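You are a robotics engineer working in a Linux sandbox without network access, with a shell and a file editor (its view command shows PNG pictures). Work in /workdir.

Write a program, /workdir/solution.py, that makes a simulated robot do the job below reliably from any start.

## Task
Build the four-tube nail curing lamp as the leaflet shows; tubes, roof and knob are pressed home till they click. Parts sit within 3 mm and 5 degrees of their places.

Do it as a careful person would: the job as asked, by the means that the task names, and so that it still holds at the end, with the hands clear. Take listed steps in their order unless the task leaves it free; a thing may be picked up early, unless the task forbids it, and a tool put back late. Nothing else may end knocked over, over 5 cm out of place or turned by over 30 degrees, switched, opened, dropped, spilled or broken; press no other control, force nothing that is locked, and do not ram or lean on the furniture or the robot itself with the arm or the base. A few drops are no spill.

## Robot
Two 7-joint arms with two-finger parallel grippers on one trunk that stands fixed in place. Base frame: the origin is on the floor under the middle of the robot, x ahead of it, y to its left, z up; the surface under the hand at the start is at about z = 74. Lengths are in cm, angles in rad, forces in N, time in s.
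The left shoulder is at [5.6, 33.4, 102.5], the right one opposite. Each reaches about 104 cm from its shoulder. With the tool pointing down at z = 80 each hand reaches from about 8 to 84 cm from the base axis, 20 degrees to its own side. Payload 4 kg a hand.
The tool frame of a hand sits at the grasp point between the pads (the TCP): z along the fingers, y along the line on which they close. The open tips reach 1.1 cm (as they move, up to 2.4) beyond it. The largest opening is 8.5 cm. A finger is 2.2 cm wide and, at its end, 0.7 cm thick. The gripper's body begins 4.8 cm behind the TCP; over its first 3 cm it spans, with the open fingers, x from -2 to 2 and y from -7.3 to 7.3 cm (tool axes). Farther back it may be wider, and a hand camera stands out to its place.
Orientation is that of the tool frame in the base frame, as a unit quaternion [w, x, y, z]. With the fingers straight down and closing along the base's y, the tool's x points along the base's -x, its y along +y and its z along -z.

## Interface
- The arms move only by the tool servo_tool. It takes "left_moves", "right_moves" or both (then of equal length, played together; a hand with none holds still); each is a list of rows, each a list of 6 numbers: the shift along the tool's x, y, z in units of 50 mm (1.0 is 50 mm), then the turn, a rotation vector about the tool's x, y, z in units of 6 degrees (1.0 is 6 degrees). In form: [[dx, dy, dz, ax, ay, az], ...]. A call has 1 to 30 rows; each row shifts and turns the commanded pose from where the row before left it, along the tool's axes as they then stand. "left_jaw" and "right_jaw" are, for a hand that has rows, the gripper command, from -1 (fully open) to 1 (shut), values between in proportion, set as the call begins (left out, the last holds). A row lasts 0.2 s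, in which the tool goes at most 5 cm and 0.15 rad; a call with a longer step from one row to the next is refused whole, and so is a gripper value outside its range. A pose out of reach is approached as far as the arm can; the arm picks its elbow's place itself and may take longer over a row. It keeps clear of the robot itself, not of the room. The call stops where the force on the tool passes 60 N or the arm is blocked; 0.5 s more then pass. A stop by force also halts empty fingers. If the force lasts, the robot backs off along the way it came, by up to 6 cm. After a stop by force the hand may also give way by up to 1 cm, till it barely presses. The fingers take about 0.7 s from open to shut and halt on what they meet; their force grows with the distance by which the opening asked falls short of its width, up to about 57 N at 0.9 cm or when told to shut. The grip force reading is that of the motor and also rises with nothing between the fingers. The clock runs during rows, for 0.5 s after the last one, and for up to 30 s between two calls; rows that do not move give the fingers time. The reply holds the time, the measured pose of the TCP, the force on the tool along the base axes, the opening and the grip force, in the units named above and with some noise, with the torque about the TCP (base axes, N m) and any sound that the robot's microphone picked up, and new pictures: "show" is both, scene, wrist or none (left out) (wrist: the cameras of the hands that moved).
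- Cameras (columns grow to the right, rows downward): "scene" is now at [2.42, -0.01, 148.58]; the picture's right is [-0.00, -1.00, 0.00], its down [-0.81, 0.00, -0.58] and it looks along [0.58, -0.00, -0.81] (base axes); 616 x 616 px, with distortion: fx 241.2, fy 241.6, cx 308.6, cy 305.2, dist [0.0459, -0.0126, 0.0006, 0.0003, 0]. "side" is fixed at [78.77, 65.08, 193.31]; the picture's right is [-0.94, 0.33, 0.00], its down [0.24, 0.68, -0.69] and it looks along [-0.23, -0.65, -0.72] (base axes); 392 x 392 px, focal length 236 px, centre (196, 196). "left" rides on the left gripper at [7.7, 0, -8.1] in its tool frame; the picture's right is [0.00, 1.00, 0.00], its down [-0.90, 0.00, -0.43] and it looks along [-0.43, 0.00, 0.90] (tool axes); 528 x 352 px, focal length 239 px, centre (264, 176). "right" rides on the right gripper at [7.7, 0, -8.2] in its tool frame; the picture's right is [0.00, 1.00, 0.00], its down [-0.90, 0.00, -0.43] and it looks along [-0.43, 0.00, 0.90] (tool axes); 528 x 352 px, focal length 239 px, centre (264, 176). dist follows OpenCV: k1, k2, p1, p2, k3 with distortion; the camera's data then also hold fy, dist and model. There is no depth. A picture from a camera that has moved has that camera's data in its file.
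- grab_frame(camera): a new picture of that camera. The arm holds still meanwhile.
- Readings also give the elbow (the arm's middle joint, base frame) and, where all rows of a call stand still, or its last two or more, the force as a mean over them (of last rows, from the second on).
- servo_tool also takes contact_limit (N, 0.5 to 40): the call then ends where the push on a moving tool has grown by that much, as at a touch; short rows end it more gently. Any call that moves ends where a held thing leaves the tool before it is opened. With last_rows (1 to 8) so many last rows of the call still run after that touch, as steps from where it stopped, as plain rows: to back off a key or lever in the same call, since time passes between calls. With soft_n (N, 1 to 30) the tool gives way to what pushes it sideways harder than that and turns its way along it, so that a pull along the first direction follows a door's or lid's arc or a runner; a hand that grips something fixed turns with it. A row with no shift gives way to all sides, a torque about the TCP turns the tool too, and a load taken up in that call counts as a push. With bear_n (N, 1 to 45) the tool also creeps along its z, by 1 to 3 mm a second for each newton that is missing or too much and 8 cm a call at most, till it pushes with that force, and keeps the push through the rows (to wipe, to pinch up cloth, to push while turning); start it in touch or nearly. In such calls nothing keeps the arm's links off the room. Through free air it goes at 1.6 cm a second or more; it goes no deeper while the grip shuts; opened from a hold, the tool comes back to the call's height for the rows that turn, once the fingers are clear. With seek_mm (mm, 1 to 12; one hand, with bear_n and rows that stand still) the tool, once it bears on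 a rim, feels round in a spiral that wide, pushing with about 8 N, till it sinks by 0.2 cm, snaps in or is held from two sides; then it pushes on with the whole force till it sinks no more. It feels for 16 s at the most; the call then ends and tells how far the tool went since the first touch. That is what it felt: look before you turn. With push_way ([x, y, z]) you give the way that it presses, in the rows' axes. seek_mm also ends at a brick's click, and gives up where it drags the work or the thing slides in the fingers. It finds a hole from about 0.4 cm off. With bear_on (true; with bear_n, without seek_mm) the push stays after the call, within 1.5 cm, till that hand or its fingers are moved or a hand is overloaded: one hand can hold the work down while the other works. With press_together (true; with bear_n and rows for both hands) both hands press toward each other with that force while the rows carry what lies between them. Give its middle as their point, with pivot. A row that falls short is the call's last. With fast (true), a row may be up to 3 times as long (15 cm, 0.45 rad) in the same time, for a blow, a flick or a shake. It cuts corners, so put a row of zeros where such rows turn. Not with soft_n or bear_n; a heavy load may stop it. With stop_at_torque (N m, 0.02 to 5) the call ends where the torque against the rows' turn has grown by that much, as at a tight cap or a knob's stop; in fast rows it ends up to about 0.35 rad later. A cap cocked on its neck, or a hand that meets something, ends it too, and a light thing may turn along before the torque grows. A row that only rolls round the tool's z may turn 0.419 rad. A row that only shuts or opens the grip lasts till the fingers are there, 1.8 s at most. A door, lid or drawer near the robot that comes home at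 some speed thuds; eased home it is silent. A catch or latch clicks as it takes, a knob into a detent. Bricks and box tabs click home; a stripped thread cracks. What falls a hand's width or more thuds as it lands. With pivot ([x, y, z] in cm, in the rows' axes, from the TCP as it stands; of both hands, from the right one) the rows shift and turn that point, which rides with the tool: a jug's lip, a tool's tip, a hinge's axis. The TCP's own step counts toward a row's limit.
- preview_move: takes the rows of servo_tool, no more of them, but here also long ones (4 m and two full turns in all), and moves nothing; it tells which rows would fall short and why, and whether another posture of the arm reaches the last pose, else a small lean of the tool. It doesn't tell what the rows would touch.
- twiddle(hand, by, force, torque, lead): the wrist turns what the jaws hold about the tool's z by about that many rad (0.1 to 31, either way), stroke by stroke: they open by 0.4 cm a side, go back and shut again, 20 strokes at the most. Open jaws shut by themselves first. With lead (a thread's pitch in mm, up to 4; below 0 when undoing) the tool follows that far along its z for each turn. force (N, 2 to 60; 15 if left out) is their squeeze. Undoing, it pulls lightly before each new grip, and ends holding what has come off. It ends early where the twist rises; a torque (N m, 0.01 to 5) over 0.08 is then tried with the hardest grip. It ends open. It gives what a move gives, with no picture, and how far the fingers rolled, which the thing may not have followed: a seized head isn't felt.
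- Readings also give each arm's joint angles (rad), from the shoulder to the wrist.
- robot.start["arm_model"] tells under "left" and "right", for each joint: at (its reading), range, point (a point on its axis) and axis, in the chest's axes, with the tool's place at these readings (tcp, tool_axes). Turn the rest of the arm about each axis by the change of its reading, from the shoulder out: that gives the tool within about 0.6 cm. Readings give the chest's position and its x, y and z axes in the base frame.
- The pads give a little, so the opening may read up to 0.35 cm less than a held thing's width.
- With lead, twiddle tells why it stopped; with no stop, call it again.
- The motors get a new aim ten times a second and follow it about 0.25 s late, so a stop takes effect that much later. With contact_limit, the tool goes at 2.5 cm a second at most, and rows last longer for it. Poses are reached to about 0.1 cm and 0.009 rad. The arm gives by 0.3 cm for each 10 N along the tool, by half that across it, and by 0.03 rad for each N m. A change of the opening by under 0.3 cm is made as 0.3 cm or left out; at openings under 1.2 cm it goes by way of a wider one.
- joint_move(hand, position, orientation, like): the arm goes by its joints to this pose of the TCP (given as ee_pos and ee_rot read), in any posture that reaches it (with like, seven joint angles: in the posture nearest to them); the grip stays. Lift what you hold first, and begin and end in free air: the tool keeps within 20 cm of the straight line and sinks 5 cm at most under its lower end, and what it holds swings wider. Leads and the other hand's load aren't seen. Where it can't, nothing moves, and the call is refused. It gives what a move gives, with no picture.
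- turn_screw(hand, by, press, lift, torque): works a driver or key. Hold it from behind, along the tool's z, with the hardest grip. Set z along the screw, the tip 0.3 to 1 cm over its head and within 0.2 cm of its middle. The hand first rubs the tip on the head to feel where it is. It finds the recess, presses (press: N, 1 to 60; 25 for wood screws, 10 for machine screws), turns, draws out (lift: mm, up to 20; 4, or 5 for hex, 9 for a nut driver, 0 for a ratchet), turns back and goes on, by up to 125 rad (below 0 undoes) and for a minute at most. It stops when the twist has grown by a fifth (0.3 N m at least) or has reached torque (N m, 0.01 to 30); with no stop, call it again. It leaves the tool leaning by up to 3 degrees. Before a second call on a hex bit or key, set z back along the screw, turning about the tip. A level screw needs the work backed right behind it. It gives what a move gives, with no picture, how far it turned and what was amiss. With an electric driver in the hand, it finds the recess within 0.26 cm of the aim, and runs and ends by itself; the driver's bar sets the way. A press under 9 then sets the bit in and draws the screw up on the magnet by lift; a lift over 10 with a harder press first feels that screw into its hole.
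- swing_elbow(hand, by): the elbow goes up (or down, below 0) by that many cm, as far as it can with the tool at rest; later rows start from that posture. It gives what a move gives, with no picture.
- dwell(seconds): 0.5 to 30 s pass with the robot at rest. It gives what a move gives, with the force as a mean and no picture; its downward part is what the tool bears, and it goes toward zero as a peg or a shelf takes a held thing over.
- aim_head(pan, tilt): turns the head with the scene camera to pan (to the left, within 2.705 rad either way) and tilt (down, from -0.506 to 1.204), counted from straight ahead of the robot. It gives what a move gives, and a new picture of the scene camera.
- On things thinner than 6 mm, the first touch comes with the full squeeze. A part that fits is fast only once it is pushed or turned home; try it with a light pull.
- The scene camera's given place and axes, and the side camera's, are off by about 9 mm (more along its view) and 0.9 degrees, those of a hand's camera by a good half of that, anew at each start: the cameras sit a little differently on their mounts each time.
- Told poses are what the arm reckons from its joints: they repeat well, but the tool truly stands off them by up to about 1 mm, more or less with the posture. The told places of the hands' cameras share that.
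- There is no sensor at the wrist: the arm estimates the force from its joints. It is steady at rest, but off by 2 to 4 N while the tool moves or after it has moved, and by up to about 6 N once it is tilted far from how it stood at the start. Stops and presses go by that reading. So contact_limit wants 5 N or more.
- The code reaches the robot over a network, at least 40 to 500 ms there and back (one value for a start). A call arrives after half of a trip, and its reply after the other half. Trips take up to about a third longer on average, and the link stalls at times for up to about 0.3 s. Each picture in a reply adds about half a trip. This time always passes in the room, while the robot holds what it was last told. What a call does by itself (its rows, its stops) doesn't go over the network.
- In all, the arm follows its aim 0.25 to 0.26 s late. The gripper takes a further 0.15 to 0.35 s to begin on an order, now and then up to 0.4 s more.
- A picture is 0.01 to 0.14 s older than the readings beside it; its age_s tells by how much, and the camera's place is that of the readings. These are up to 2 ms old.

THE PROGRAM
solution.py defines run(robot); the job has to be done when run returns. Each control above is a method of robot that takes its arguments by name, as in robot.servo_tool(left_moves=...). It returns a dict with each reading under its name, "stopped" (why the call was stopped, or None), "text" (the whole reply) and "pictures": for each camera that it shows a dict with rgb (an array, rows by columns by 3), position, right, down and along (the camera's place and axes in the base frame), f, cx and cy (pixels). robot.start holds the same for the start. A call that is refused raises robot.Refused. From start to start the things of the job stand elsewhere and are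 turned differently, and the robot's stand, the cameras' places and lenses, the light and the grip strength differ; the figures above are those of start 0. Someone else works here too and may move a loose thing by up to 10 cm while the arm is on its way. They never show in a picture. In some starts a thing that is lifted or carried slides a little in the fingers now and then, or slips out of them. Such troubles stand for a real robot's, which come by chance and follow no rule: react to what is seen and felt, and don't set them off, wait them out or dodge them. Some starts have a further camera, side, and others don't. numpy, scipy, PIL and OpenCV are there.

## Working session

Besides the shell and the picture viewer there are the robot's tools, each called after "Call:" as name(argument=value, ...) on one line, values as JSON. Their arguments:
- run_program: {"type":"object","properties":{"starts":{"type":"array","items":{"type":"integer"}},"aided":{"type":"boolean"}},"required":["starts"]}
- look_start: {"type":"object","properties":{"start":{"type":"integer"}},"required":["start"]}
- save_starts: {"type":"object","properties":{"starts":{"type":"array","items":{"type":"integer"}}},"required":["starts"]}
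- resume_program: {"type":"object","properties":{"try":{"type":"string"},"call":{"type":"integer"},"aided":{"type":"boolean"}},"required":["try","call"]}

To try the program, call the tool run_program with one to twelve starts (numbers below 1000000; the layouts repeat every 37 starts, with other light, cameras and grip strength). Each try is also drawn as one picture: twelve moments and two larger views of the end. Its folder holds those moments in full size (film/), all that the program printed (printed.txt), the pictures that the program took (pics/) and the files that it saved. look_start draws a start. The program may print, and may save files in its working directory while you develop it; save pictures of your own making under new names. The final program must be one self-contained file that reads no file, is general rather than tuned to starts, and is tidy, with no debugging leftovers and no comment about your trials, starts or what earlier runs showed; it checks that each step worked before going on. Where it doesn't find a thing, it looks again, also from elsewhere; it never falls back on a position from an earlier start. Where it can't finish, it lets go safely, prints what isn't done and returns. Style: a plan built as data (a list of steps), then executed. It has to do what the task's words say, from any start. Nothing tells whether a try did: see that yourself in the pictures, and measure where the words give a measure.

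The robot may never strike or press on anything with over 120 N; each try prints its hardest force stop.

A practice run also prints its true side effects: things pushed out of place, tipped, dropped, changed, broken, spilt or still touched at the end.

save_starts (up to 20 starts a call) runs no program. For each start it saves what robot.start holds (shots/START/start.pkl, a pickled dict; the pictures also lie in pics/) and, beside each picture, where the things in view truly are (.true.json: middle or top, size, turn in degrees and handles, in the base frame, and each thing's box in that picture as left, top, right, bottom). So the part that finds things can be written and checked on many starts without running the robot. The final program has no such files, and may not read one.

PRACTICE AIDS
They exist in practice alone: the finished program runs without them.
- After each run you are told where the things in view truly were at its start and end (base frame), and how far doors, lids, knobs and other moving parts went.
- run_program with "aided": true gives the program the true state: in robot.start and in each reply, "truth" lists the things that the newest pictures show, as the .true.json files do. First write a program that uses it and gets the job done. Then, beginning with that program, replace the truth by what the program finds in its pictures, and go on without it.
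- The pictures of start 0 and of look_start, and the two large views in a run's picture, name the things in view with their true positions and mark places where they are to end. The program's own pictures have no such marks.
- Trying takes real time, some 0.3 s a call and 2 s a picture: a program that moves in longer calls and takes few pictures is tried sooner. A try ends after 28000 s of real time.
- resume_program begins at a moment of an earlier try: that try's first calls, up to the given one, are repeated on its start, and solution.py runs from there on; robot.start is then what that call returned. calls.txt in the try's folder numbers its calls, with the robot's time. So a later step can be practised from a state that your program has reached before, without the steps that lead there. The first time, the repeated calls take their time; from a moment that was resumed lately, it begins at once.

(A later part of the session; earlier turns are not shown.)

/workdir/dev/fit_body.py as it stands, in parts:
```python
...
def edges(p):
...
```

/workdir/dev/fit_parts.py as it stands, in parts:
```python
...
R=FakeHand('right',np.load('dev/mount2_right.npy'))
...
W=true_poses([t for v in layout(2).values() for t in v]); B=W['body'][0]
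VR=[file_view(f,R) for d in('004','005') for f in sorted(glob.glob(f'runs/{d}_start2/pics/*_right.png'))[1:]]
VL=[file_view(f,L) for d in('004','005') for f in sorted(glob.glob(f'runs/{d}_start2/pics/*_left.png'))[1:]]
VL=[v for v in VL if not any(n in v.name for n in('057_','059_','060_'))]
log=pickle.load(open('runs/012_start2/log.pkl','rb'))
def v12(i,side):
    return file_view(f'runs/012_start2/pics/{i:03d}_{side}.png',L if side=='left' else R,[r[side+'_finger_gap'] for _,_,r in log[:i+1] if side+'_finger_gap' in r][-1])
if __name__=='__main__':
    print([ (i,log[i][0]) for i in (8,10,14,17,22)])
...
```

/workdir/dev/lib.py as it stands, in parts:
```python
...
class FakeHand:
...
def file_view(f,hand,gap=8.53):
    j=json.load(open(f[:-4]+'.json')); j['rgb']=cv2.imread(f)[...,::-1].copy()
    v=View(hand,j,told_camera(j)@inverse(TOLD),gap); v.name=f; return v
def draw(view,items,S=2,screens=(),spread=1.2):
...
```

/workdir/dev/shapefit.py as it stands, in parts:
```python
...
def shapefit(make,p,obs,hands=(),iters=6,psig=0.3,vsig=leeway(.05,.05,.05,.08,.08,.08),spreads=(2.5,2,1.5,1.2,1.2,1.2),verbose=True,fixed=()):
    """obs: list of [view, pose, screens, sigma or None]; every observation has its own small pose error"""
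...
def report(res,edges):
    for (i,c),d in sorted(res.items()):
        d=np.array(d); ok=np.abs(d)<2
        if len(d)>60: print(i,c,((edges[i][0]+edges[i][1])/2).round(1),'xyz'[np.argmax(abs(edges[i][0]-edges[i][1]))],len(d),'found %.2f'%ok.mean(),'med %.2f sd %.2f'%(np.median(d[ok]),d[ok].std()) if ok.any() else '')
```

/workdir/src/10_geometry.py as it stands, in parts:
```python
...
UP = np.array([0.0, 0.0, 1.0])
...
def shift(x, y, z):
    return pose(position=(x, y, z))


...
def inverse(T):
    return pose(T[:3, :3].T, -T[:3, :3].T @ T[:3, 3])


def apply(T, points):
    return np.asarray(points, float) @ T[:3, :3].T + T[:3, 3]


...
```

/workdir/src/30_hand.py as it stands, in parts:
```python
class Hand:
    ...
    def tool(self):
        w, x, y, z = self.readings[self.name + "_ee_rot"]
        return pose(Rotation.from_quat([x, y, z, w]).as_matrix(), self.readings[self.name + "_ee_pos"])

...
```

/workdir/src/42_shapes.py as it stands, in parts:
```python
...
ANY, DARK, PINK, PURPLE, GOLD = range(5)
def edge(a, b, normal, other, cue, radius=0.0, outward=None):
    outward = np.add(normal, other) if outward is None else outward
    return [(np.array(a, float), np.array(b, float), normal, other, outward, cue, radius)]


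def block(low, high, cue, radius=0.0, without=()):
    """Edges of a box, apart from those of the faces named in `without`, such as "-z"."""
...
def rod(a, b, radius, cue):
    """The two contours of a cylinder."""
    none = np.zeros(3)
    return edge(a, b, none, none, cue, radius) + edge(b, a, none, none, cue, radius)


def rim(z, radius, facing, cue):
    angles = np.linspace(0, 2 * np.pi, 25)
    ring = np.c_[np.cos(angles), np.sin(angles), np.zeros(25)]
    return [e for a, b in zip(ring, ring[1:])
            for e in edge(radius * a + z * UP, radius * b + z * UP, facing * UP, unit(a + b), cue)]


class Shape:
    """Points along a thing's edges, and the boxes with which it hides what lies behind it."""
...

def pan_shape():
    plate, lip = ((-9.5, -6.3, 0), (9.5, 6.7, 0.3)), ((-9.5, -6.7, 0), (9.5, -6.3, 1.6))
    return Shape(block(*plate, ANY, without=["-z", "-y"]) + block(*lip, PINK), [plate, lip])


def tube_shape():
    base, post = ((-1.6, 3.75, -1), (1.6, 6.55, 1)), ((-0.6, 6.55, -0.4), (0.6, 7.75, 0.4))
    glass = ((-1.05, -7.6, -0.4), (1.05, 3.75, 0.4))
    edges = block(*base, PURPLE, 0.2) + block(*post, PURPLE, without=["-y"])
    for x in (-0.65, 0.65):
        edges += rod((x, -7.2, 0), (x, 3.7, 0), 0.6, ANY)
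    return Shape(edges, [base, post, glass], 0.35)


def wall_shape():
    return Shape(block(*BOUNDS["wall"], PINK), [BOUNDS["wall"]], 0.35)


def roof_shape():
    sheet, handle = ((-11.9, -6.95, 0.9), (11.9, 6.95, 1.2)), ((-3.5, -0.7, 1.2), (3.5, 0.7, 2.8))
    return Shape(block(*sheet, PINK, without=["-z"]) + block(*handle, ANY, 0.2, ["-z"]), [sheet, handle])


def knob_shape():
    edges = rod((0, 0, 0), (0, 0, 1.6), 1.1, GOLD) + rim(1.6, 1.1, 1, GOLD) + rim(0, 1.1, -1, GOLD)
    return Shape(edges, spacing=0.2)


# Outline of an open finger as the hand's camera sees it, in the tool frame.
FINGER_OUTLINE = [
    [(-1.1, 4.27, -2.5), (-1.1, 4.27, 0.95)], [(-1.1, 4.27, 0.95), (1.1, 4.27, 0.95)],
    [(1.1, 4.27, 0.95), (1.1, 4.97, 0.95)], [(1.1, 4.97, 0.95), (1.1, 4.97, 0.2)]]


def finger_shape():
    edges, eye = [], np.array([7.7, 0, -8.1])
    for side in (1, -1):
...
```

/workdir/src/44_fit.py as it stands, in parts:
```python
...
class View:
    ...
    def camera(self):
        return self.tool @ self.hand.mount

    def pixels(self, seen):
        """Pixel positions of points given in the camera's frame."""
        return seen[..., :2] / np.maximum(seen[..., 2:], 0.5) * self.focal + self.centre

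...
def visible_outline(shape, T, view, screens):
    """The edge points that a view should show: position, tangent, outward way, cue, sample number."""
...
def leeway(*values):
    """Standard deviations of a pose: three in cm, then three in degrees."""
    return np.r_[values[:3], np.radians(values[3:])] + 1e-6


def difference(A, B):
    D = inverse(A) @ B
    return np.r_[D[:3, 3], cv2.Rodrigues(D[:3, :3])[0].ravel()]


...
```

View /workdir/pics/m.png

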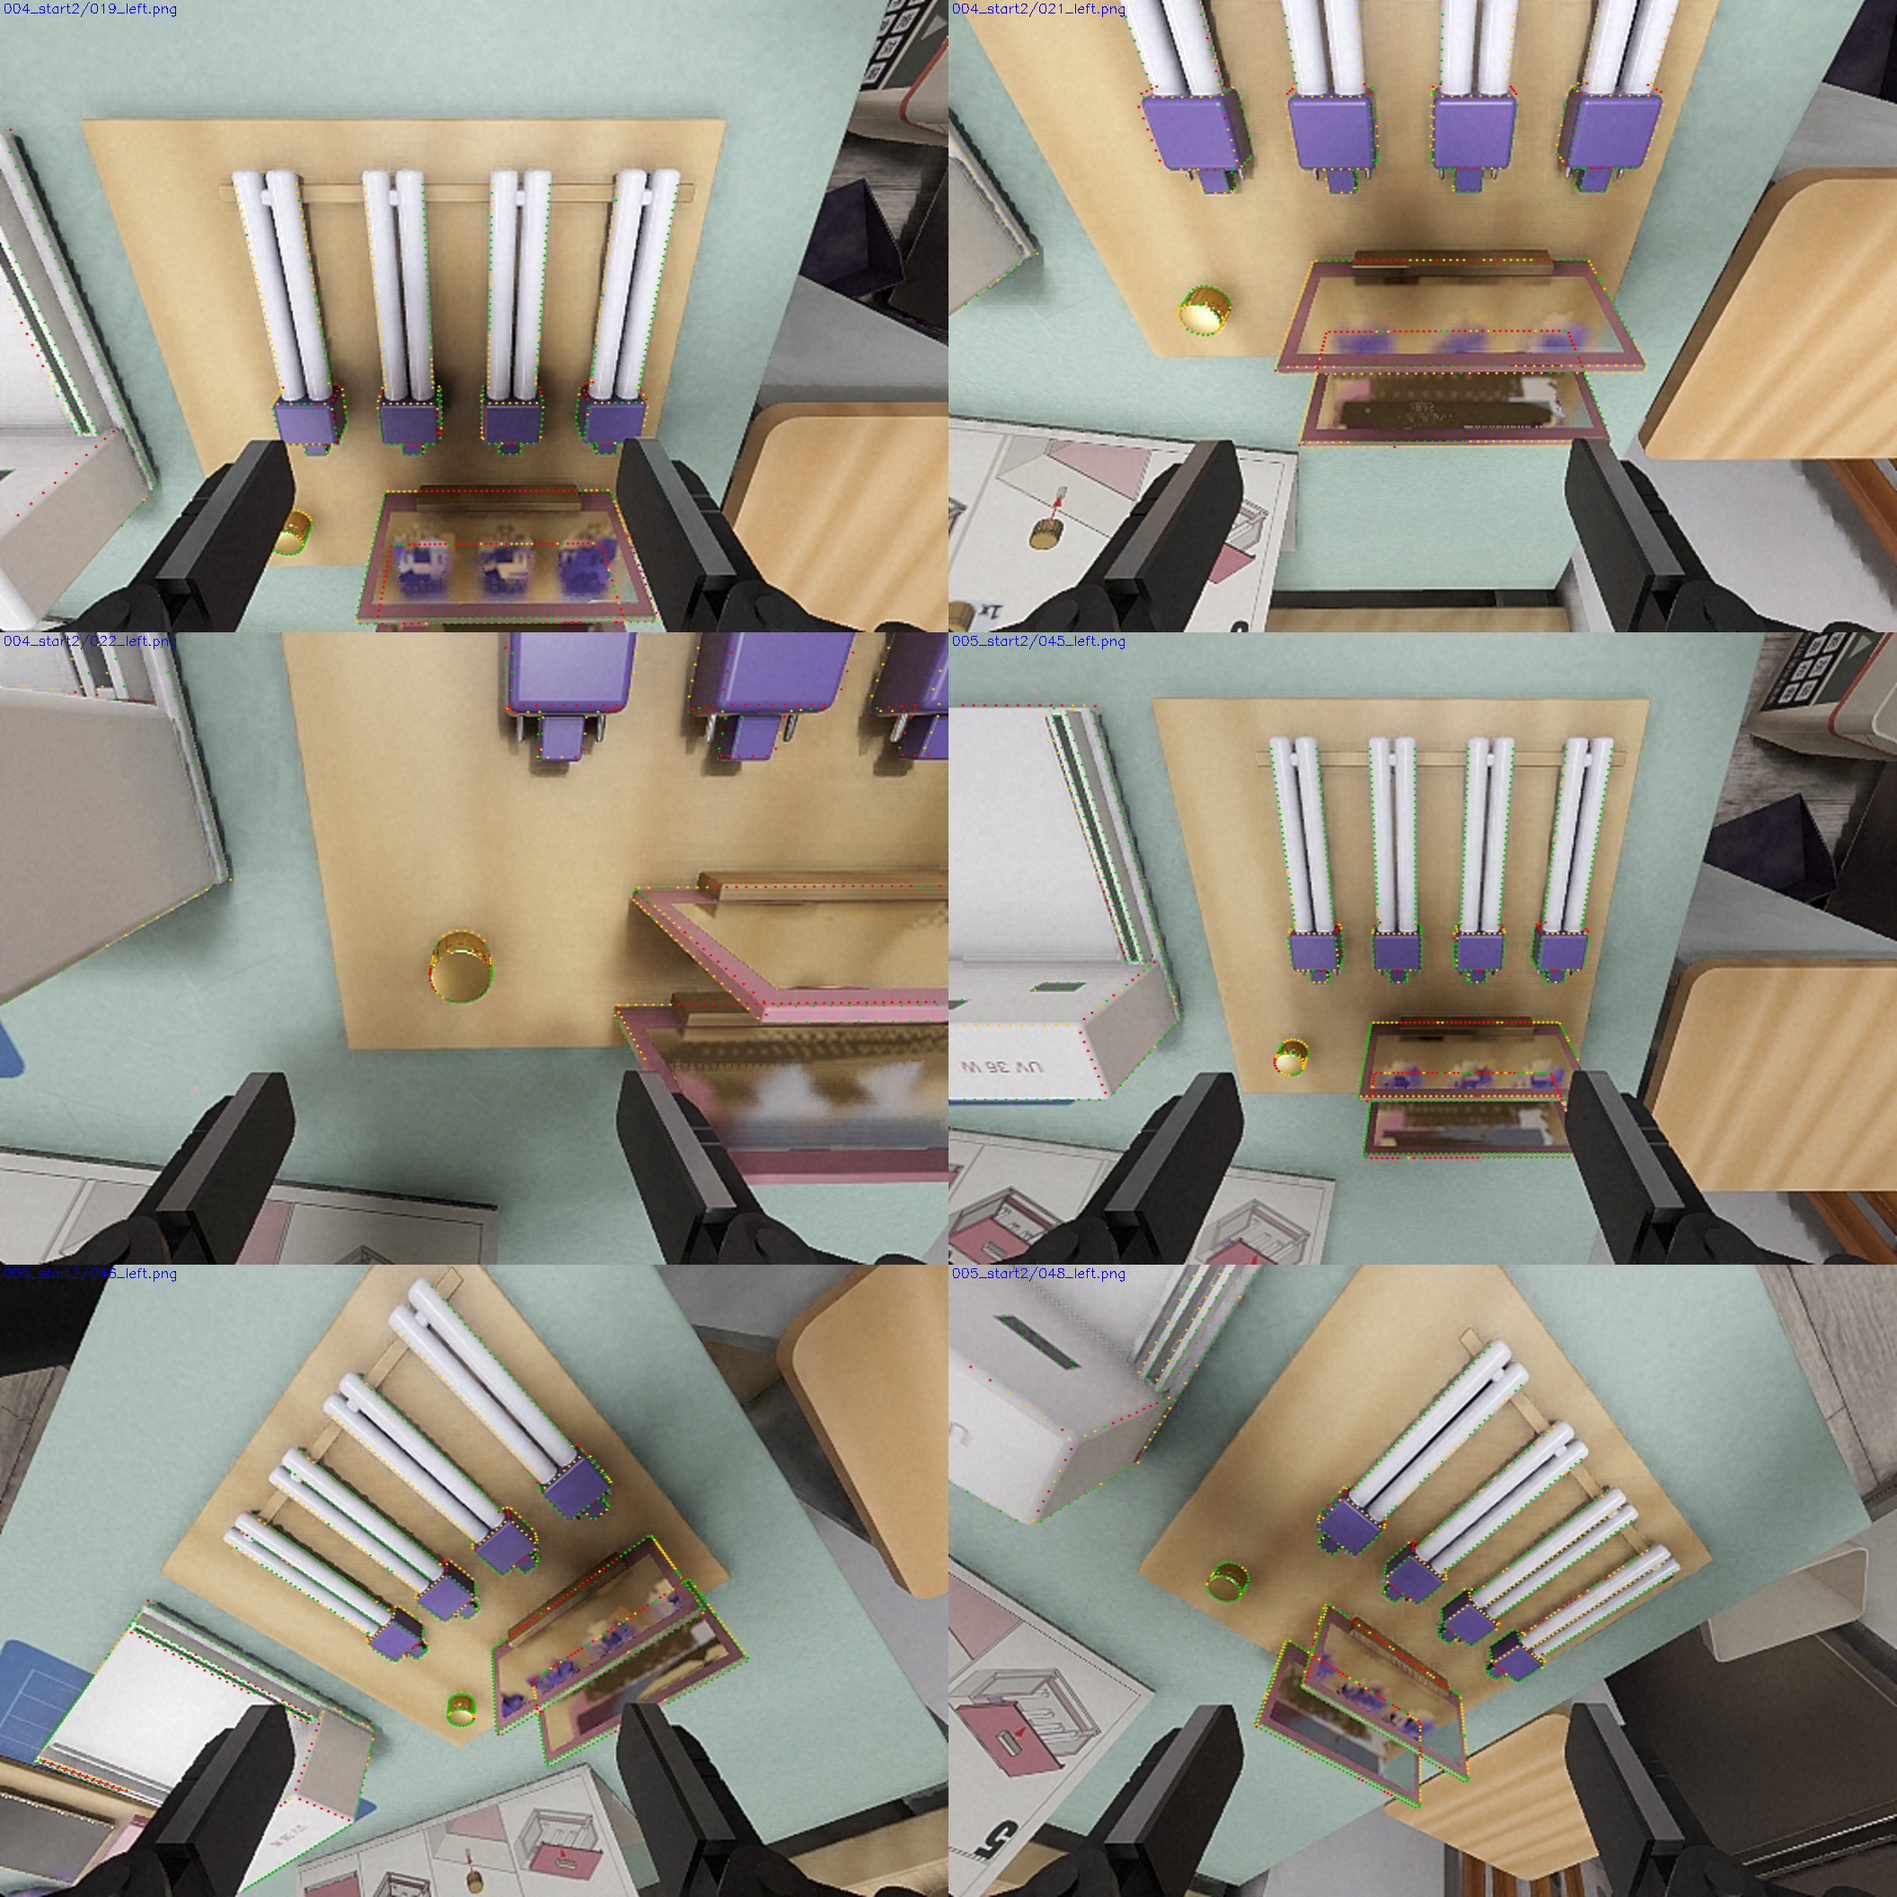

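```bash
cd /workdir && cat > dev/fit_parts2.py <<'EOF'
exec(open('/workdir/dev/fit_parts.py').read().split("if __name__")[0])
def run(kind,edges,p,views,spacing,screens=lambda T:[],sig=leeway(.1,.1,.01,.01,.01,1),fixed=(),minpts=40):
    make=lambda p:Shape(*edges(p),spacing)
    for it in range(2):
        obs=[]
        for T in W[kind]:
            f=fit(make(p),T,views,sig,screens(T),spread=3); print(kind,difference(T,f.pose)[:3],np.degrees(difference(T,f.pose)[3:]),round(f.support,2))
            obs+=[[v,f.pose,screens(T),None] for v in views if len(visible_outline(make(p),f.pose,v,screens(T))[0])>minpts]
        p,Ts,res=shapefit(make,p,obs,fixed=fixed,vsig=leeway(.03,.03,.03,.05,.05,.05))
    report(res,edges(p)[0]); return make(p),obs
def tube(p):
    base, post = ((-p['bx'], p['b0'], -p['bz']), (p['bx'], p['b1'], p['bz'])), ((-p['px'], p['b1'], -p['pz']), (p['px'], p['p1'], p['pz']))
    E = block(*base, PURPLE, p['br']) + block(*post, PURPLE, without=["-y"])
    for x in (-p['gx'], p['gx']): E += rod((x, -7.2, 0), (x, 3.7, 0), p['gr'], ANY)
    return E,[base,post,((-1.05, -7.6, -0.4), (1.05, 3.75, 0.4))]
def wall(p):
    b=((-p['x'],-p['y'],0),(p['x'],p['y'],p['z']))
    E=block(*b,PINK,without=['-z'])
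    for s in (1,-1):
        n=np.array([s,0,0.]); x=s*p['mx']
        E+=edge((x,-p['my'],p['m1']),(x,p['my'],p['m1']),n,n,PINK,outward=(0,0,-1))
        for t in (1,-1): E+=edge((x,t*p['my'],1.5),(x,t*p['my'],p['m1']),n,n,PINK,outward=(0,-t,0))
    return E,[b]
def knob(p):
    return rod((0,0,0.1),(0,0,1.5),p['r'],GOLD)+rim(p['z'],p['r1'],1,GOLD)+rim(p['z0'],p['r0'],-1,GOLD),[]
def roof(p):
    sheet, handle = ((-p['x'], -p['y'], p['z0']), (p['x'], p['y'], p['z1'])), ((-p['hx'], -p['hy'], 1.2), (p['hx'], p['hy'], p['hz']))
    E=block(*sheet,PINK,without=['-z'])+block(*handle,ANY,p['hr'],['-z'])
    return E,[sheet,handle]
def pan(p):
    plate, lip = ((-p['x'], -6.3, 0), (p['x'], p['y1'], p['z'])), ((-p['lx'], -p['l0'], 0), (p['lx'], -p['l1'], p['lz']))
    return block(*plate, ANY, without=["-z", "-y"]) + block(*lip, PINK), [plate, lip]
others=lambda k:(lambda T:[(U,SHAPES[k].boxes) for U in W[k] if U is not T])
if __name__=='__main__':
    VL+=[v12(i,'left') for i in (8,10)]
    w=sys.argv[1:]
    if 'tube' in w: S,obs=run('tube',tube,dict(bx=1.6,b0=3.75,b1=6.55,bz=1,br=.2,px=.6,pz=.4,p1=7.75,gx=.65,gr=.6),VL,.351,others('tube'),fixed=('p1',))
    if 'wall' in w: S,obs=run('wall',wall,dict(x=.2,y=7.25,z=7.7,mx=.2,my=6.5,m1=6.9),VL,.351,others('wall'),leeway(.1,.1,.01,.01,1,1))
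    if 'knob' in w: S,obs=run('knob',knob,dict(r=1.1,z=1.6,r1=1.1,z0=0,r0=1.1),VL+[v12(i,'left') for i in (164,166)],.21,minpts=20,sig=leeway(.1,.1,.01,.01,.01,.01))
    if 'roof' in w: S,obs=run('roof',roof,dict(x=11.9,y=6.95,z0=.9,z1=1.2,hx=3.5,hy=.7,hz=2.8,hr=.2),VR+[v12(i,'right') for i in (109,111)],.51)
    if 'pan' in w: S,obs=run('pan',pan,dict(x=9.5,y1=6.7,z=.3,lx=9.5,l0=6.7,l1=6.3,lz=1.6),VR,.51,lambda T:[(W['roof'][0],SHAPES['roof'].boxes)])
    obs.sort(key=lambda o:np.linalg.norm(o[0].camera[:3,3]-o[1][:3,3]))
    sheet([draw(o[0],[(S,o[1])],screens=o[2]) for o in obs[:6]])
EOF
python3 dev/fit_parts2.py tube wall knob roof pan
```

```text
tube [ 0.047  0.044 -0.006] [-0.     0.     0.142] 0.7
tube [0.025 0.051 0.001] [-0.001  0.    -0.047] 0.73
tube [ 0.02   0.056 -0.   ] [-0.001  0.    -0.032] 0.75
tube [ 0.027  0.046 -0.006] [0.    0.    0.174] 0.74
bx=1.553(10) b0=3.832(13) b1=6.536(13) bz=0.890(15) br=0.077(40) px=0.574(8) pz=0.367(13) gx=0.711(4) gr=0.593(3)
view errors mean [-0.006  0.001  0.   ] [ 0.     0.    -0.001] sd [0.015 0.007 0.009] [0.003 0.001 0.004]
tube [ 0.027  0.058 -0.005] [0.    0.    0.092] 0.82
tube [ 0.025  0.056 -0.006] [0.    0.    0.013] 0.81
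tube [ 0.017  0.065 -0.003] [0.    0.    0.018] 0.85
tube [0.003 0.058 0.002] [-0.     0.     0.017] 0.82
bx=1.554(10) b0=3.857(12) b1=6.529(12) bz=0.896(14) br=0.083(38) px=0.573(8) pz=0.362(13) gx=0.712(4) gr=0.593(3)
view errors mean [-0.001 -0.    -0.   ] [ 0.  0. -0.] sd [0.014 0.008 0.008] [0.002 0.001 0.003]
0 3 [ 0.   3.9 -0.9] x 96 found 0.90 med -0.19 sd 0.69
1 0 [0.  3.9 0.9] x 278 found 0.98 med 0.03 sd 0.94
1 3 [0.  3.9 0.9] x 87 found 1.00 med 0.14 sd 0.42
3 0 [0.  6.5 0.9] x 65 found 0.97 med 0.07 sd 0.54
3 3 [0.  6.5 0.9] x 318 found 0.79 med 0.07 sd 0.66
4 3 [-1.6  5.2 -0.9] y 140 found 0.99 med 0.00 sd 0.48
5 3 [ 1.6  5.2 -0.9] y 171 found 0.99 med -0.06 sd 0.45
6 0 [-1.6  5.2  0.9] y 133 found 1.00 med -0.22 sd 0.77
6 3 [-1.6  5.2  0.9] y 195 found 0.98 med 0.07 sd 0.26
7 0 [1.6 5.2 0.9] y 186 found 0.99 med 0.12 sd 0.73
7 3 [1.6 5.2 0.9] y 137 found 1.00 med 0.02 sd 0.26
8 3 [-1.6  3.9  0. ] z 111 found 0.96 med -0.26 sd 0.63
10 0 [1.6 3.9 0. ] z 82 found 0.82 med 0.96 sd 0.71
10 3 [1.6 3.9 0. ] z 67 found 0.94 med -0.20 sd 0.59
11 3 [1.6 6.5 0. ] z 125 found 0.98 med -0.13 sd 0.55
13 3 [0.  7.8 0.4] x 126 found 1.00 med 0.03 sd 0.25
16 3 [-0.6  7.1  0.4] y 73 found 1.00 med 0.05 sd 0.43
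17 0 [0.6 7.1 0.4] y 71 found 1.00 med 0.07 sd 0.46
19 3 [0.6 7.8 0. ] z 68 found 1.00 med -0.04 sd 0.28
20 0 [-0.7 -1.8  0. ] y 140 found 0.99 med -0.09 sd 0.17
21 0 [-0.7 -1.8  0. ] y 1218 found 1.00 med -0.00 sd 0.33
22 0 [ 0.7 -1.8  0. ] y 1196 found 1.00 med -0.05 sd 0.50
23 0 [ 0.7 -1.8  0. ] y 351 found 1.00 med -0.06 sd 0.21
wall [ 0.059 -0.013 -0.014] [ 0.    -0.281 -0.053] 0.71
wall [ 0.028 -0.039 -0.012] [ 0.    -0.183 -0.197] 0.72
x=0.189(4) y=7.210(7) z=7.666(10) mx=0.217(10) my=6.591(9) m1=7.011(13)
view errors mean [0.003 0.005 0.   ] [-0.002  0.001  0.003] sd [0.015 0.014 0.012] [0.005 0.005 0.004]
wall [ 0.048 -0.004 -0.009] [ 0.001 -0.154  0.053] 0.82
wall [ 0.023 -0.008 -0.018] [ 0.    -0.039 -0.047] 0.79
x=0.188(4) y=7.207(7) z=7.656(10) mx=0.219(10) my=6.589(9) m1=7.005(13)
view errors mean [ 0.003 -0.002 -0.   ] [0.001 0.001 0.   ] sd [0.014 0.012 0.012] [0.003 0.005 0.004]
2 0 [-0.2  0.   7.7] y 696 found 0.98 med -0.06 sd 0.25
2 2 [-0.2  0.   7.7] y 80 found 1.00 med -0.01 sd 0.35
3 2 [0.2 0.  7.7] y 730 found 0.91 med 0.04 sd 0.68
4 0 [-0.2 -7.2  3.8] z 187 found 0.96 med 0.18 sd 0.63
4 2 [-0.2 -7.2  3.8] z 168 found 0.88 med -0.01 sd 0.11
5 0 [-0.2  7.2  3.8] z 84 found 1.00 med 0.18 sd 0.33
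5 2 [-0.2  7.2  3.8] z 255 found 0.94 med -0.02 sd 0.26
6 2 [ 0.2 -7.2  3.8] z 182 found 0.99 med -0.09 sd 0.51
7 2 [0.2 7.2 3.8] z 117 found 1.00 med -0.24 sd 0.77
11 2 [-0.2  0.   7. ] y 682 found 0.94 med -0.02 sd 0.48
12 2 [-0.2  6.6  4.3] z 222 found 0.79 med 0.04 sd 0.44
13 2 [-0.2 -6.6  4.3] z 268 found 0.97 med -0.05 sd 0.49
knob [-0.013  0.021  0.   ] [0. 0. 0.] 0.79
r=1.144(11) z=1.568(20) r1=1.079(10) z0=0.045(44) r0=1.097(23)
view errors mean [ 0. -0.  0.] [ 0. -0.  0.] sd [0.005 0.008 0.007] [0. 0. 0.]
knob [-0.013  0.02   0.   ] [0. 0. 0.] 0.84
r=1.144(11) z=1.570(20) r1=1.078(10) z0=0.047(44) r0=1.098(23)
view errors mean [0. 0. 0.] [-0.  0. -0.] sd [0.005 0.008 0.007] [0. 0. 0.]
0 4 [0.  0.  0.8] z 78 found 0.94 med -0.05 sd 0.54
1 4 [0.  0.  0.8] z 76 found 0.95 med 0.03 sd 0.22
roof [-0.007  0.102 -0.041] [ 0.002  0.002 -0.388] 0.82
x=11.886(9) y=6.945(6) z0=0.900(300) z1=1.175(9) hx=3.458(26) hy=0.677(14) hz=2.694(22) hr=0.023(66)
view errors mean [ 0.001  0.003 -0.   ] [0.003 0.001 0.   ] sd [0.009 0.017 0.012] [0.004 0.004 0.003]
roof [-0.011  0.109 -0.025] [ 0.003  0.001 -0.383] 0.83
x=11.884(9) y=6.946(6) z0=0.900(300) z1=1.156(9) hx=3.452(26) hy=0.674(14) hz=2.669(22) hr=0.004(66)
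view errors mean [ 0.002  0.001 -0.   ] [0.003 0.002 0.   ] sd [0.009 0.016 0.012] [0.004 0.004 0.003]
0 0 [ 0.  -6.9  1.2] x 646 found 1.00 med -0.14 sd 0.38
0 2 [ 0.  -6.9  1.2] x 324 found 0.90 med -0.09 sd 0.29
1 2 [0.  6.9 1.2] x 961 found 0.93 med 0.03 sd 0.21
2 0 [-11.9   0.    1.2] y 541 found 0.85 med -0.01 sd 0.31
2 2 [-11.9   0.    1.2] y 157 found 0.96 med 0.20 sd 0.59
3 2 [11.9  0.   1.2] y 236 found 0.94 med 0.01 sd 0.27
8 0 [ 0.  -0.7  2.7] x 283 found 1.00 med -0.11 sd 0.28
9 0 [0.  0.7 2.7] x 288 found 1.00 med 0.03 sd 0.48
pan [-0.025  0.057 -0.024] [ 0.002 -0.002 -0.261] 0.78
x=9.525(10) y1=6.733(13) z=0.236(12) lx=9.415(26) l0=6.710(10) l1=6.310(10) lz=1.539(16)
view errors mean [0.004 0.    0.001] [ 0.001 -0.003 -0.001] sd [0.012 0.017 0.013] [0.003 0.005 0.004]
pan [-0.011  0.065 -0.004] [ 0.    -0.003 -0.233] 0.8
x=9.527(10) y1=6.734(13) z=0.205(12) lx=9.426(27) l0=6.719(10) l1=6.318(10) lz=1.520(16)
view errors mean [ 0.004 -0.     0.001] [ 0.001 -0.003 -0.001] sd [0.012 0.017 0.013] [0.003 0.006 0.004]
0 0 [0.  6.7 0.2] x 745 found 0.98 med 0.03 sd 0.59
1 0 [-9.5  0.2  0.2] y 560 found 0.99 med -0.24 sd 0.55
2 0 [9.5 0.2 0.2] y 260 found 1.00 med 0.15 sd 0.51
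5 2 [ 0.  -6.7  0. ] x 146 found 1.00 med -0.04 sd 0.19
6 0 [ 0.  -6.7  1.5] x 144 found 1.00 med -0.08 sd 0.15
6 2 [ 0.  -6.7  1.5] x 294 found 1.00 med 0.15 sd 0.28
7 2 [ 0.  -6.3  0. ] x 74 found 0.88 med 0.22 sd 1.08
8 0 [ 0.  -6.3  1.5] x 290 found 0.99 med 0.07 sd 0.27
8 2 [ 0.  -6.3  1.5] x 161 found 0.81 med -0.09 sd 0.36
```

View /workdir/pics/m.png

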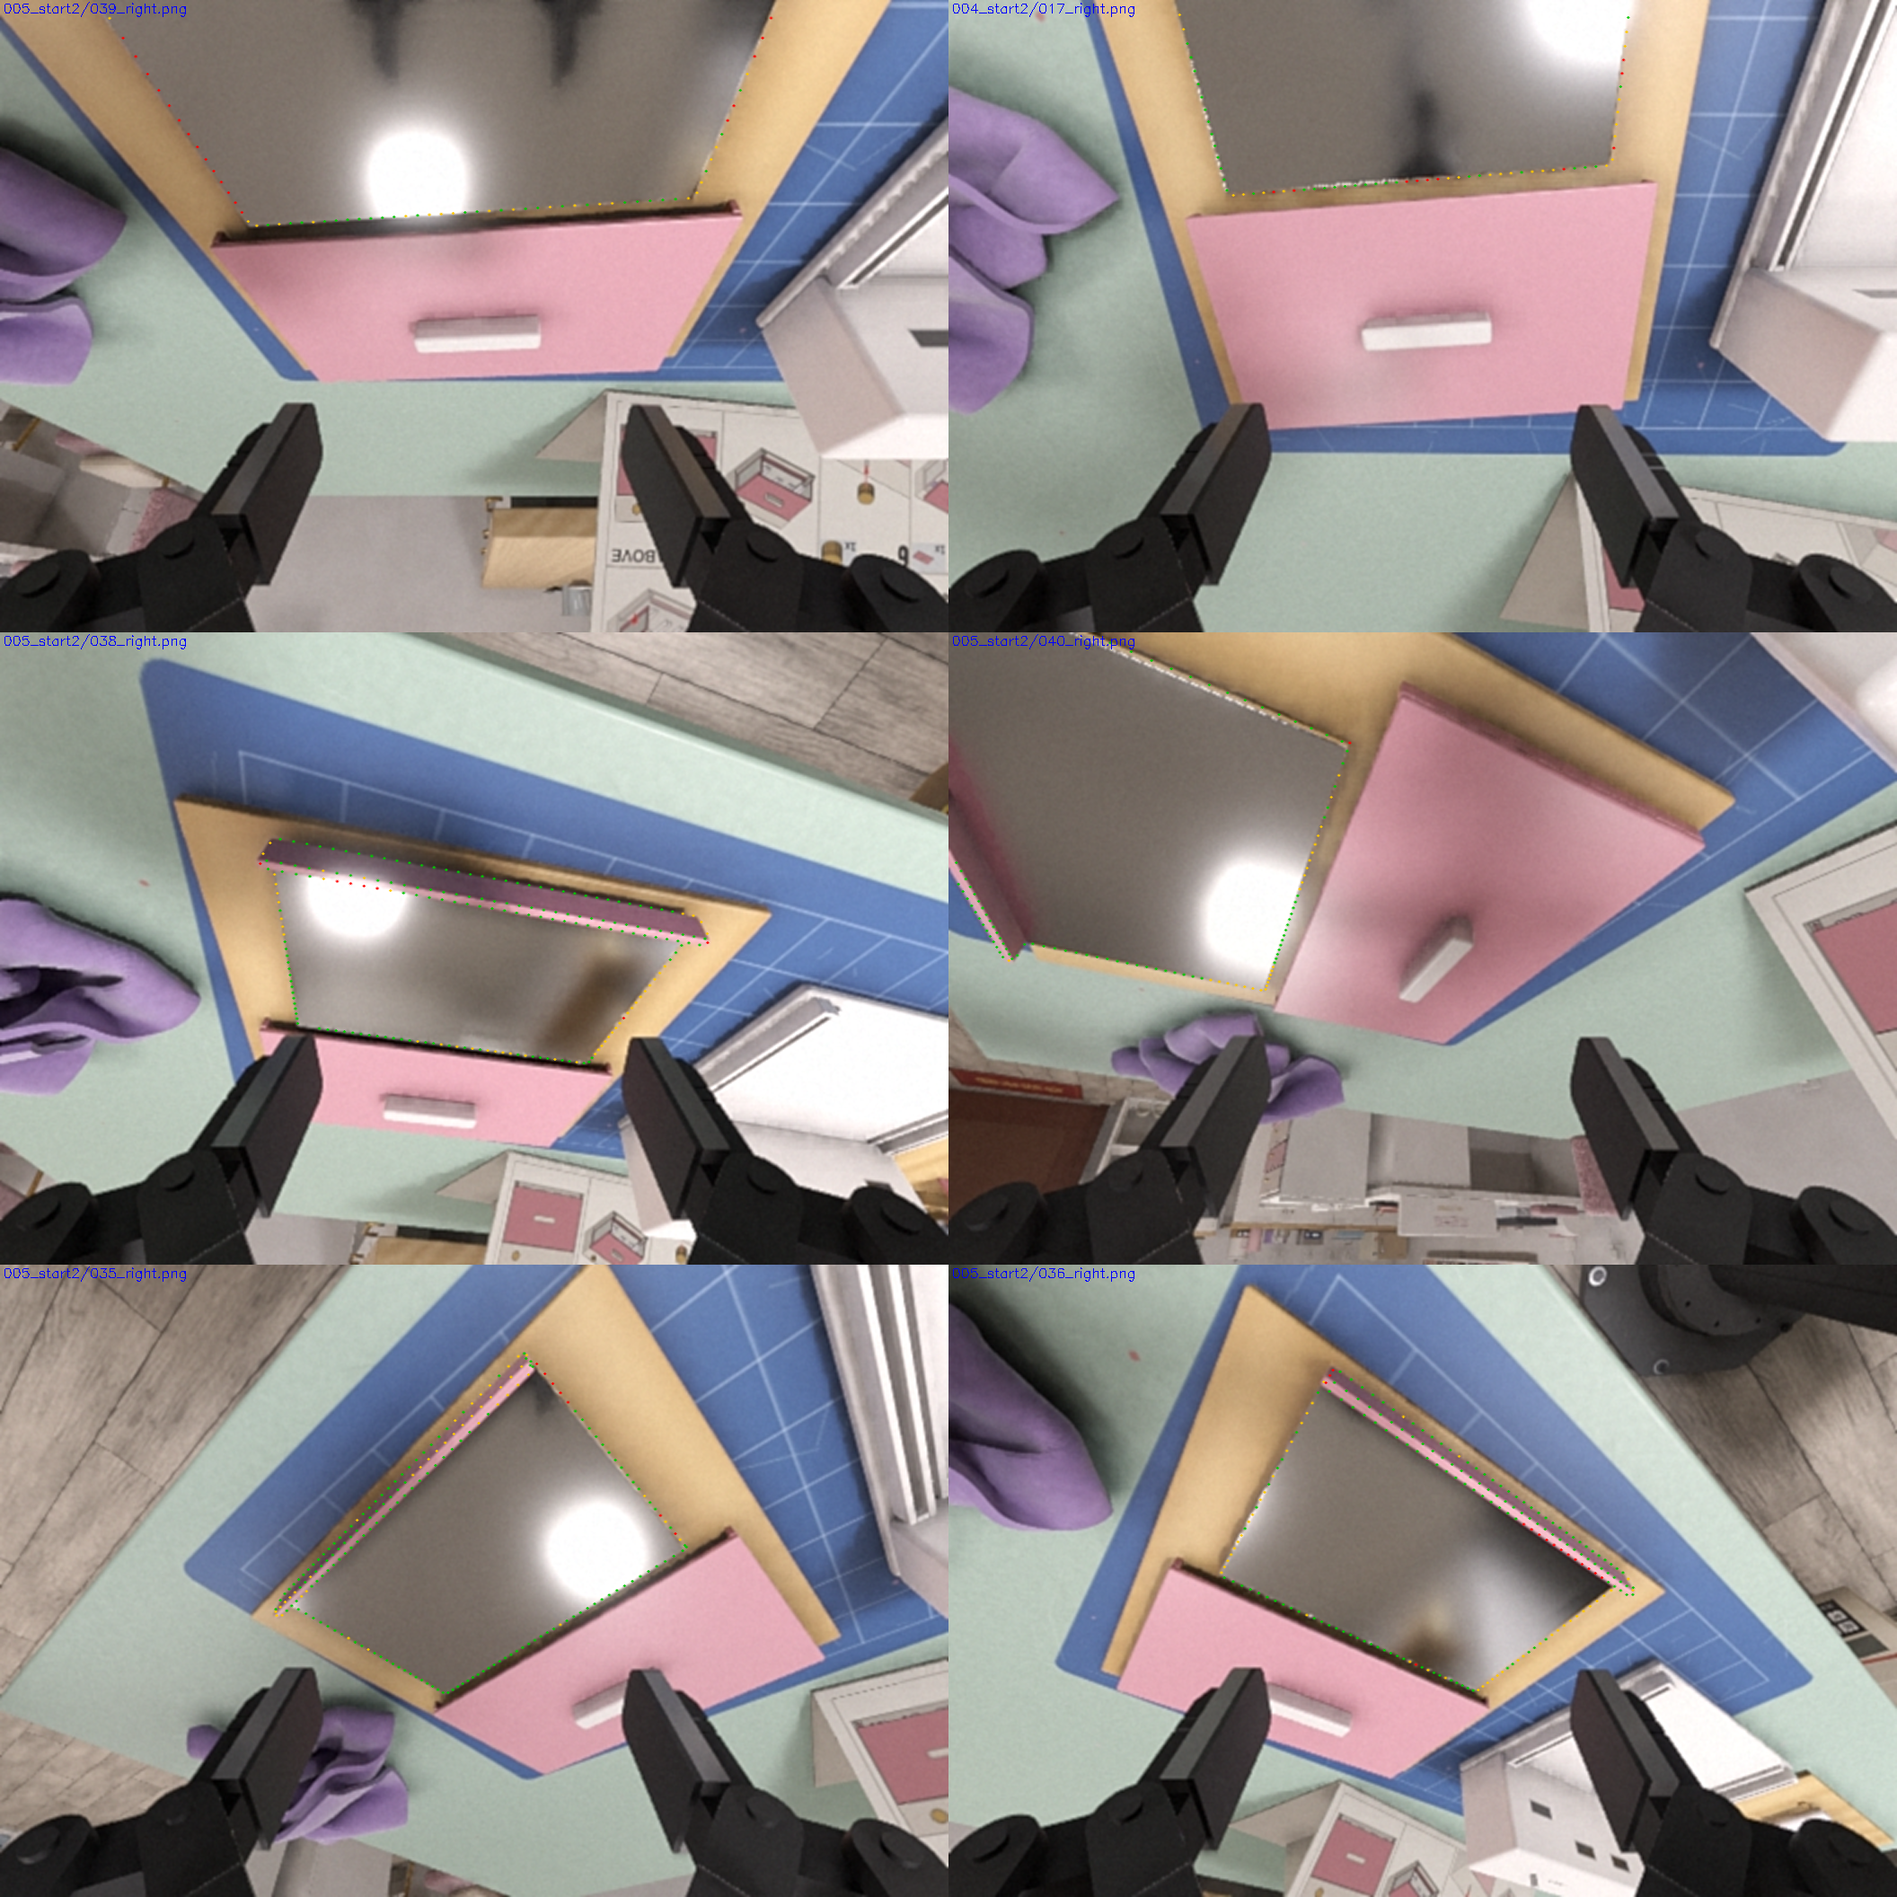

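```bash
cd /workdir && python3 - <<'EOF'
s=open('src/42_shapes.py').read()
a=s.index('def pan_shape():'); b=s.index('# Outline of an open finger')
s=s[:a]+'''def pan_shape():
    plate, lip = ((-9.52, -6.3, 0), (9.52, 6.72, 0.22)), ((-9.45, -6.71, 0), (9.45, -6.31, 1.55))
    return Shape(block(*plate, ANY, without=["-z", "-y"]) + block(*lip, PINK), [plate, lip])


def tube_shape():
    base, post = ((-1.55, 3.85, -0.9), (1.55, 6.53, 0.9)), ((-0.57, 6.53, -0.36), (0.57, 7.75, 0.36))
    glass = ((-1.1, -7.6, -0.4), (1.1, 3.85, 0.4))
    edges = block(*base, PURPLE, 0.08) + block(*post, PURPLE, without=["-y"])
    for x in (-0.71, 0.71):
        edges += rod((x, -7.2, 0), (x, 3.7, 0), 0.59, ANY)
    return Shape(edges, [base, post, glass], 0.35)


def wall_shape():
    sheet = ((-0.19, -7.21, 0), (0.19, 7.21, 7.66))
    edges = block(*sheet, PINK, without=["-z"])
    for x in (-0.22, 0.22):
        face = (np.sign(x), 0, 0)
        edges += edge((x, -6.59, 7), (x, 6.59, 7), face, face, PINK, outward=-UP)
        for y in (-6.59, 6.59):
            edges += edge((x, y, 1.5), (x, y, 7), face, face, PINK, outward=(0, -y, 0))
    return Shape(edges, [sheet], 0.35)


def roof_shape():
    sheet, handle = ((-11.89, -6.95, 0.9), (11.89, 6.95, 1.17)), ((-3.45, -0.68, 1.17), (3.45, 0.68, 2.72))
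    return Shape(block(*sheet, PINK, without=["-z"]) + block(*handle, ANY, without=["-z"]), [sheet, handle])


def knob_shape():
    edges = rod((0, 0, 0.1), (0, 0, 1.5), 1.14, GOLD) + rim(1.57, 1.08, 1, GOLD) + rim(0.05, 1.1, -1, GOLD)
    return Shape(edges, spacing=0.2)


'''+s[b:]
open('src/42_shapes.py','w').write(s)
EOF
cat > /tmp/t.py <<'EOF'
exec(open('/workdir/dev/fit_parts.py').read().split("if __name__")[0])
ims=[]
for v in (VL[2],[v for v in VR if '004_start2/pics/017' in v.name][0]):
    v.raw=255*(v.raw/255)**0.6
    im=draw(v,[('fingers',v.tool)],S=4); ims.append(im[4*215:,4*20:4*508])
sheet(ims,1)
EOF
python3 /tmp/t.py
```

```text
(no output)
```

View /workdir/pics/m.png

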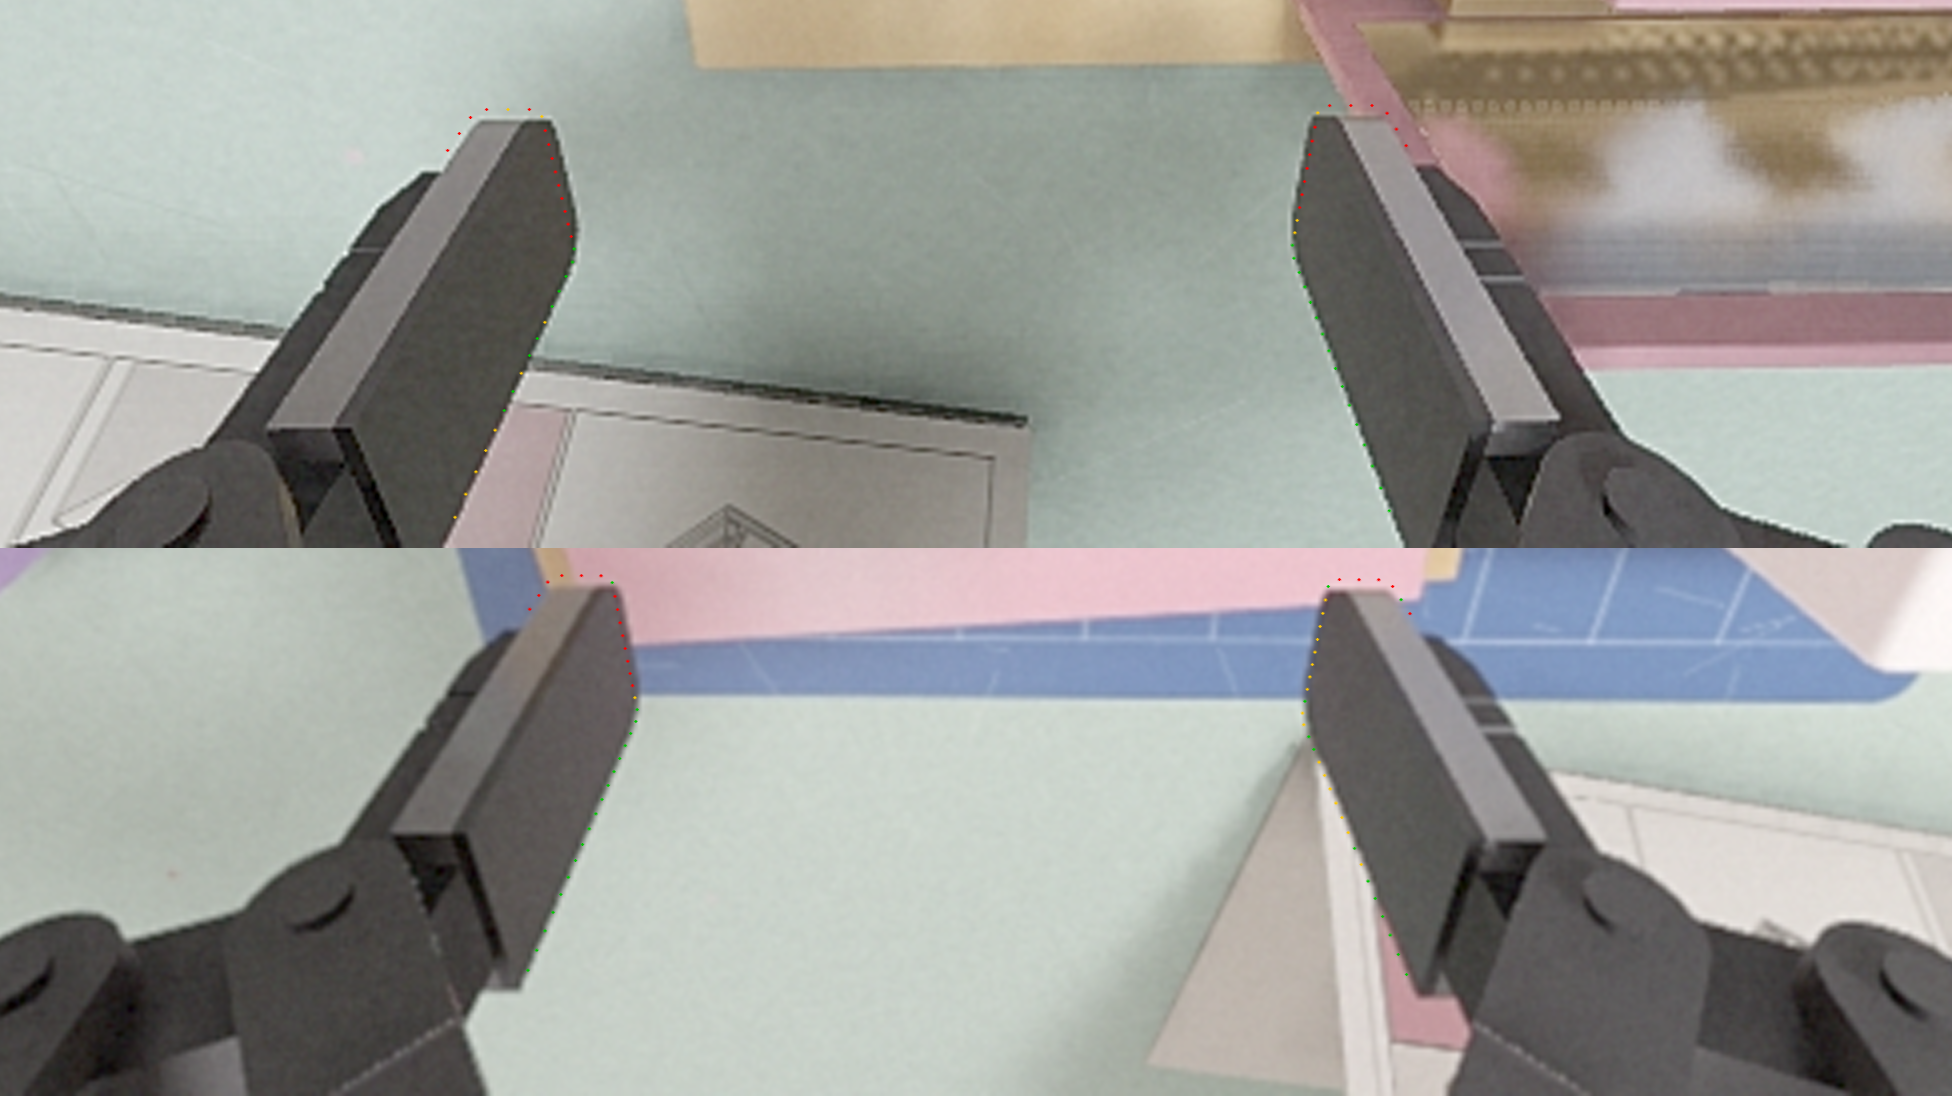

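```bash
cd /workdir && cat > dev/fit_fingers.py <<'EOF'
exec(open('/workdir/dev/fit_parts.py').read().split("if __name__")[0])
def outline(p):
    return [[(-1.1,p['yi'],-2.6),(-1.1,p['yi'],0.4)], [(-.9,4.27,p['za']),(-.1,4.27,p['zb'])], [(.1,4.27,p['zc']),(.9,4.27,p['zd'])],
            [(1.1,4.33,p['zt']),(1.1,4.9,p['zt'])], [(1.1,p['yo'],.65),(1.1,p['yo'],.1)], [(.7,p['f0'],-1.5),(.7,p['f1'],-2.6)]]
def make(p):
    E, eye = [], np.array([7.7, 0, -8.1])
    for side in (1, -1):
        for a, b in np.array(outline(p)) * (1, side, 1):
            E += edge(a, b, eye - a, a - eye, DARK, outward=side * np.cross(eye - a, b - a))
    S=Shape(E, spacing=0.151); SHAPES['fingers']=S; return S
def coarse(view,S):
    point,_,across,_,_=visible_outline(S,view.tool,view,[])
    light=np.log(cv2.GaussianBlur(view.raw[...,1],(0,0),1.5)+12)
    grid=np.stack(np.meshgrid(np.arange(-2,2.01,.12),np.arange(-2,2.01,.12),np.arange(-3,3.01,.25)),-1).reshape(-1,1,3)
    lv=[]
    for side in (1,-1):
        px=view.pixels(apply(inverse(view.hand.mount),point+side*.13*across)-grid)
        lv.append(cv2.remap(light,px.astype(np.float32),None,cv2.INTER_LINEAR,borderMode=cv2.BORDER_REPLICATE))
    sc=np.clip(lv[0]-lv[1],-.3,.6).mean(1)
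    return grid[np.argmax(sc),0],sc.max()
if __name__=='__main__':
    p=dict(yi=4.27,za=.85,zb=.9,zc=.9,zd=.8,zt=.75,yo=4.97,f0=5.5,f1=5.6)
    import dev_dummy if False else None
EOF
sed -i '$d' dev/fit_fingers.py; cat >> dev/fit_fingers.py <<'EOF'
    fb=finger_boxes; finger_boxes=lambda g:np.zeros((0,2,3))
    obs=[[v,v.tool,[],leeway(.005,.005,.005,.01,.01,.01)] for v in VL+VR]
    p,T,res=shapefit(make,p,obs,spreads=(4,3,2,1.5,1.2,1.2)); S=make(p)
    for (i,c),d in sorted(res.items()): d=np.array(d); ok=abs(d)<2; print(i,len(d),ok.mean().round(2),np.median(d[ok]).round(2),d[ok].std().round(2))
    ims=[];D=[]
    for n in range(37):
        for side in('left','right'):
            h=FakeHand(side); v=file_view(f'shots/{n}/pics/000_{side}.png',h); t=time.time()
            g,sc=coarse(v,S); h.mount=TOLD@shift(*g)
            f=fit(S,v.tool,[v],leeway(.3,.3,.3,.3,.3,.3),spread=3); h.mount=inverse(f.pose)@v.tool@h.mount
            d=difference(TOLD,h.mount); D.append(d); 
            if n==2 or f.support<.8: print(n,side,g,round(sc,2),d[:3],np.degrees(d[3:]),round(f.support,2),round(time.time()-t,2)); ims.append(draw(v,[(S,v.tool)])[400:])
    print(np.mean(D,0),np.std(D,0),np.abs(D).max(0)); print(difference(TOLD,L.mount),difference(TOLD,R.mount))
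    sheet(ims[:12])
EOF
python3 dev/fit_fingers.py
```

```text
yi=4.273(2) za=1.077(16) zb=1.118(15) zc=1.126(14) zd=1.064(14) zt=0.762(6) yo=4.900(5) f0=5.585(5) f1=5.603(6)
view errors mean [-0.     0.003  0.   ] [ 0.     0.    -0.001] sd [0. 0. 0.] [0. 0. 0.]
0 936 0.99 -0.2 0.23
1 255 0.99 -0.26 0.31
2 255 0.99 -0.27 0.29
3 153 0.97 -0.04 0.37
4 153 0.92 0.2 0.23
5 357 0.99 0.17 0.43
6 936 0.95 0.18 0.24
7 255 0.98 0.18 0.24
8 255 0.98 0.21 0.32
9 153 0.99 0.02 0.26
10 153 0.93 -0.18 0.19
11 357 0.99 -0.21 0.62
2 left [ 0.52 -0.92  0.5 ] 0.57 [ 0.476 -0.82   0.548] [0.058 0.116 0.203] 0.95 0.28
2 right [ 0.04 -0.2  -0.25] 0.58 [ 0.07  -0.177 -0.305] [-0.043 -0.09  -0.197] 0.97 0.29
[-0.036 -0.037  0.083 -0.    -0.     0.   ] [0.333 0.333 0.582 0.001 0.002 0.004] [0.786 0.94  1.555 0.002 0.005 0.01 ]
[ 0.456 -0.749  0.538  0.009  0.005  0.003] [ 0.047 -0.205 -0.3   -0.004  0.001 -0.005]
```

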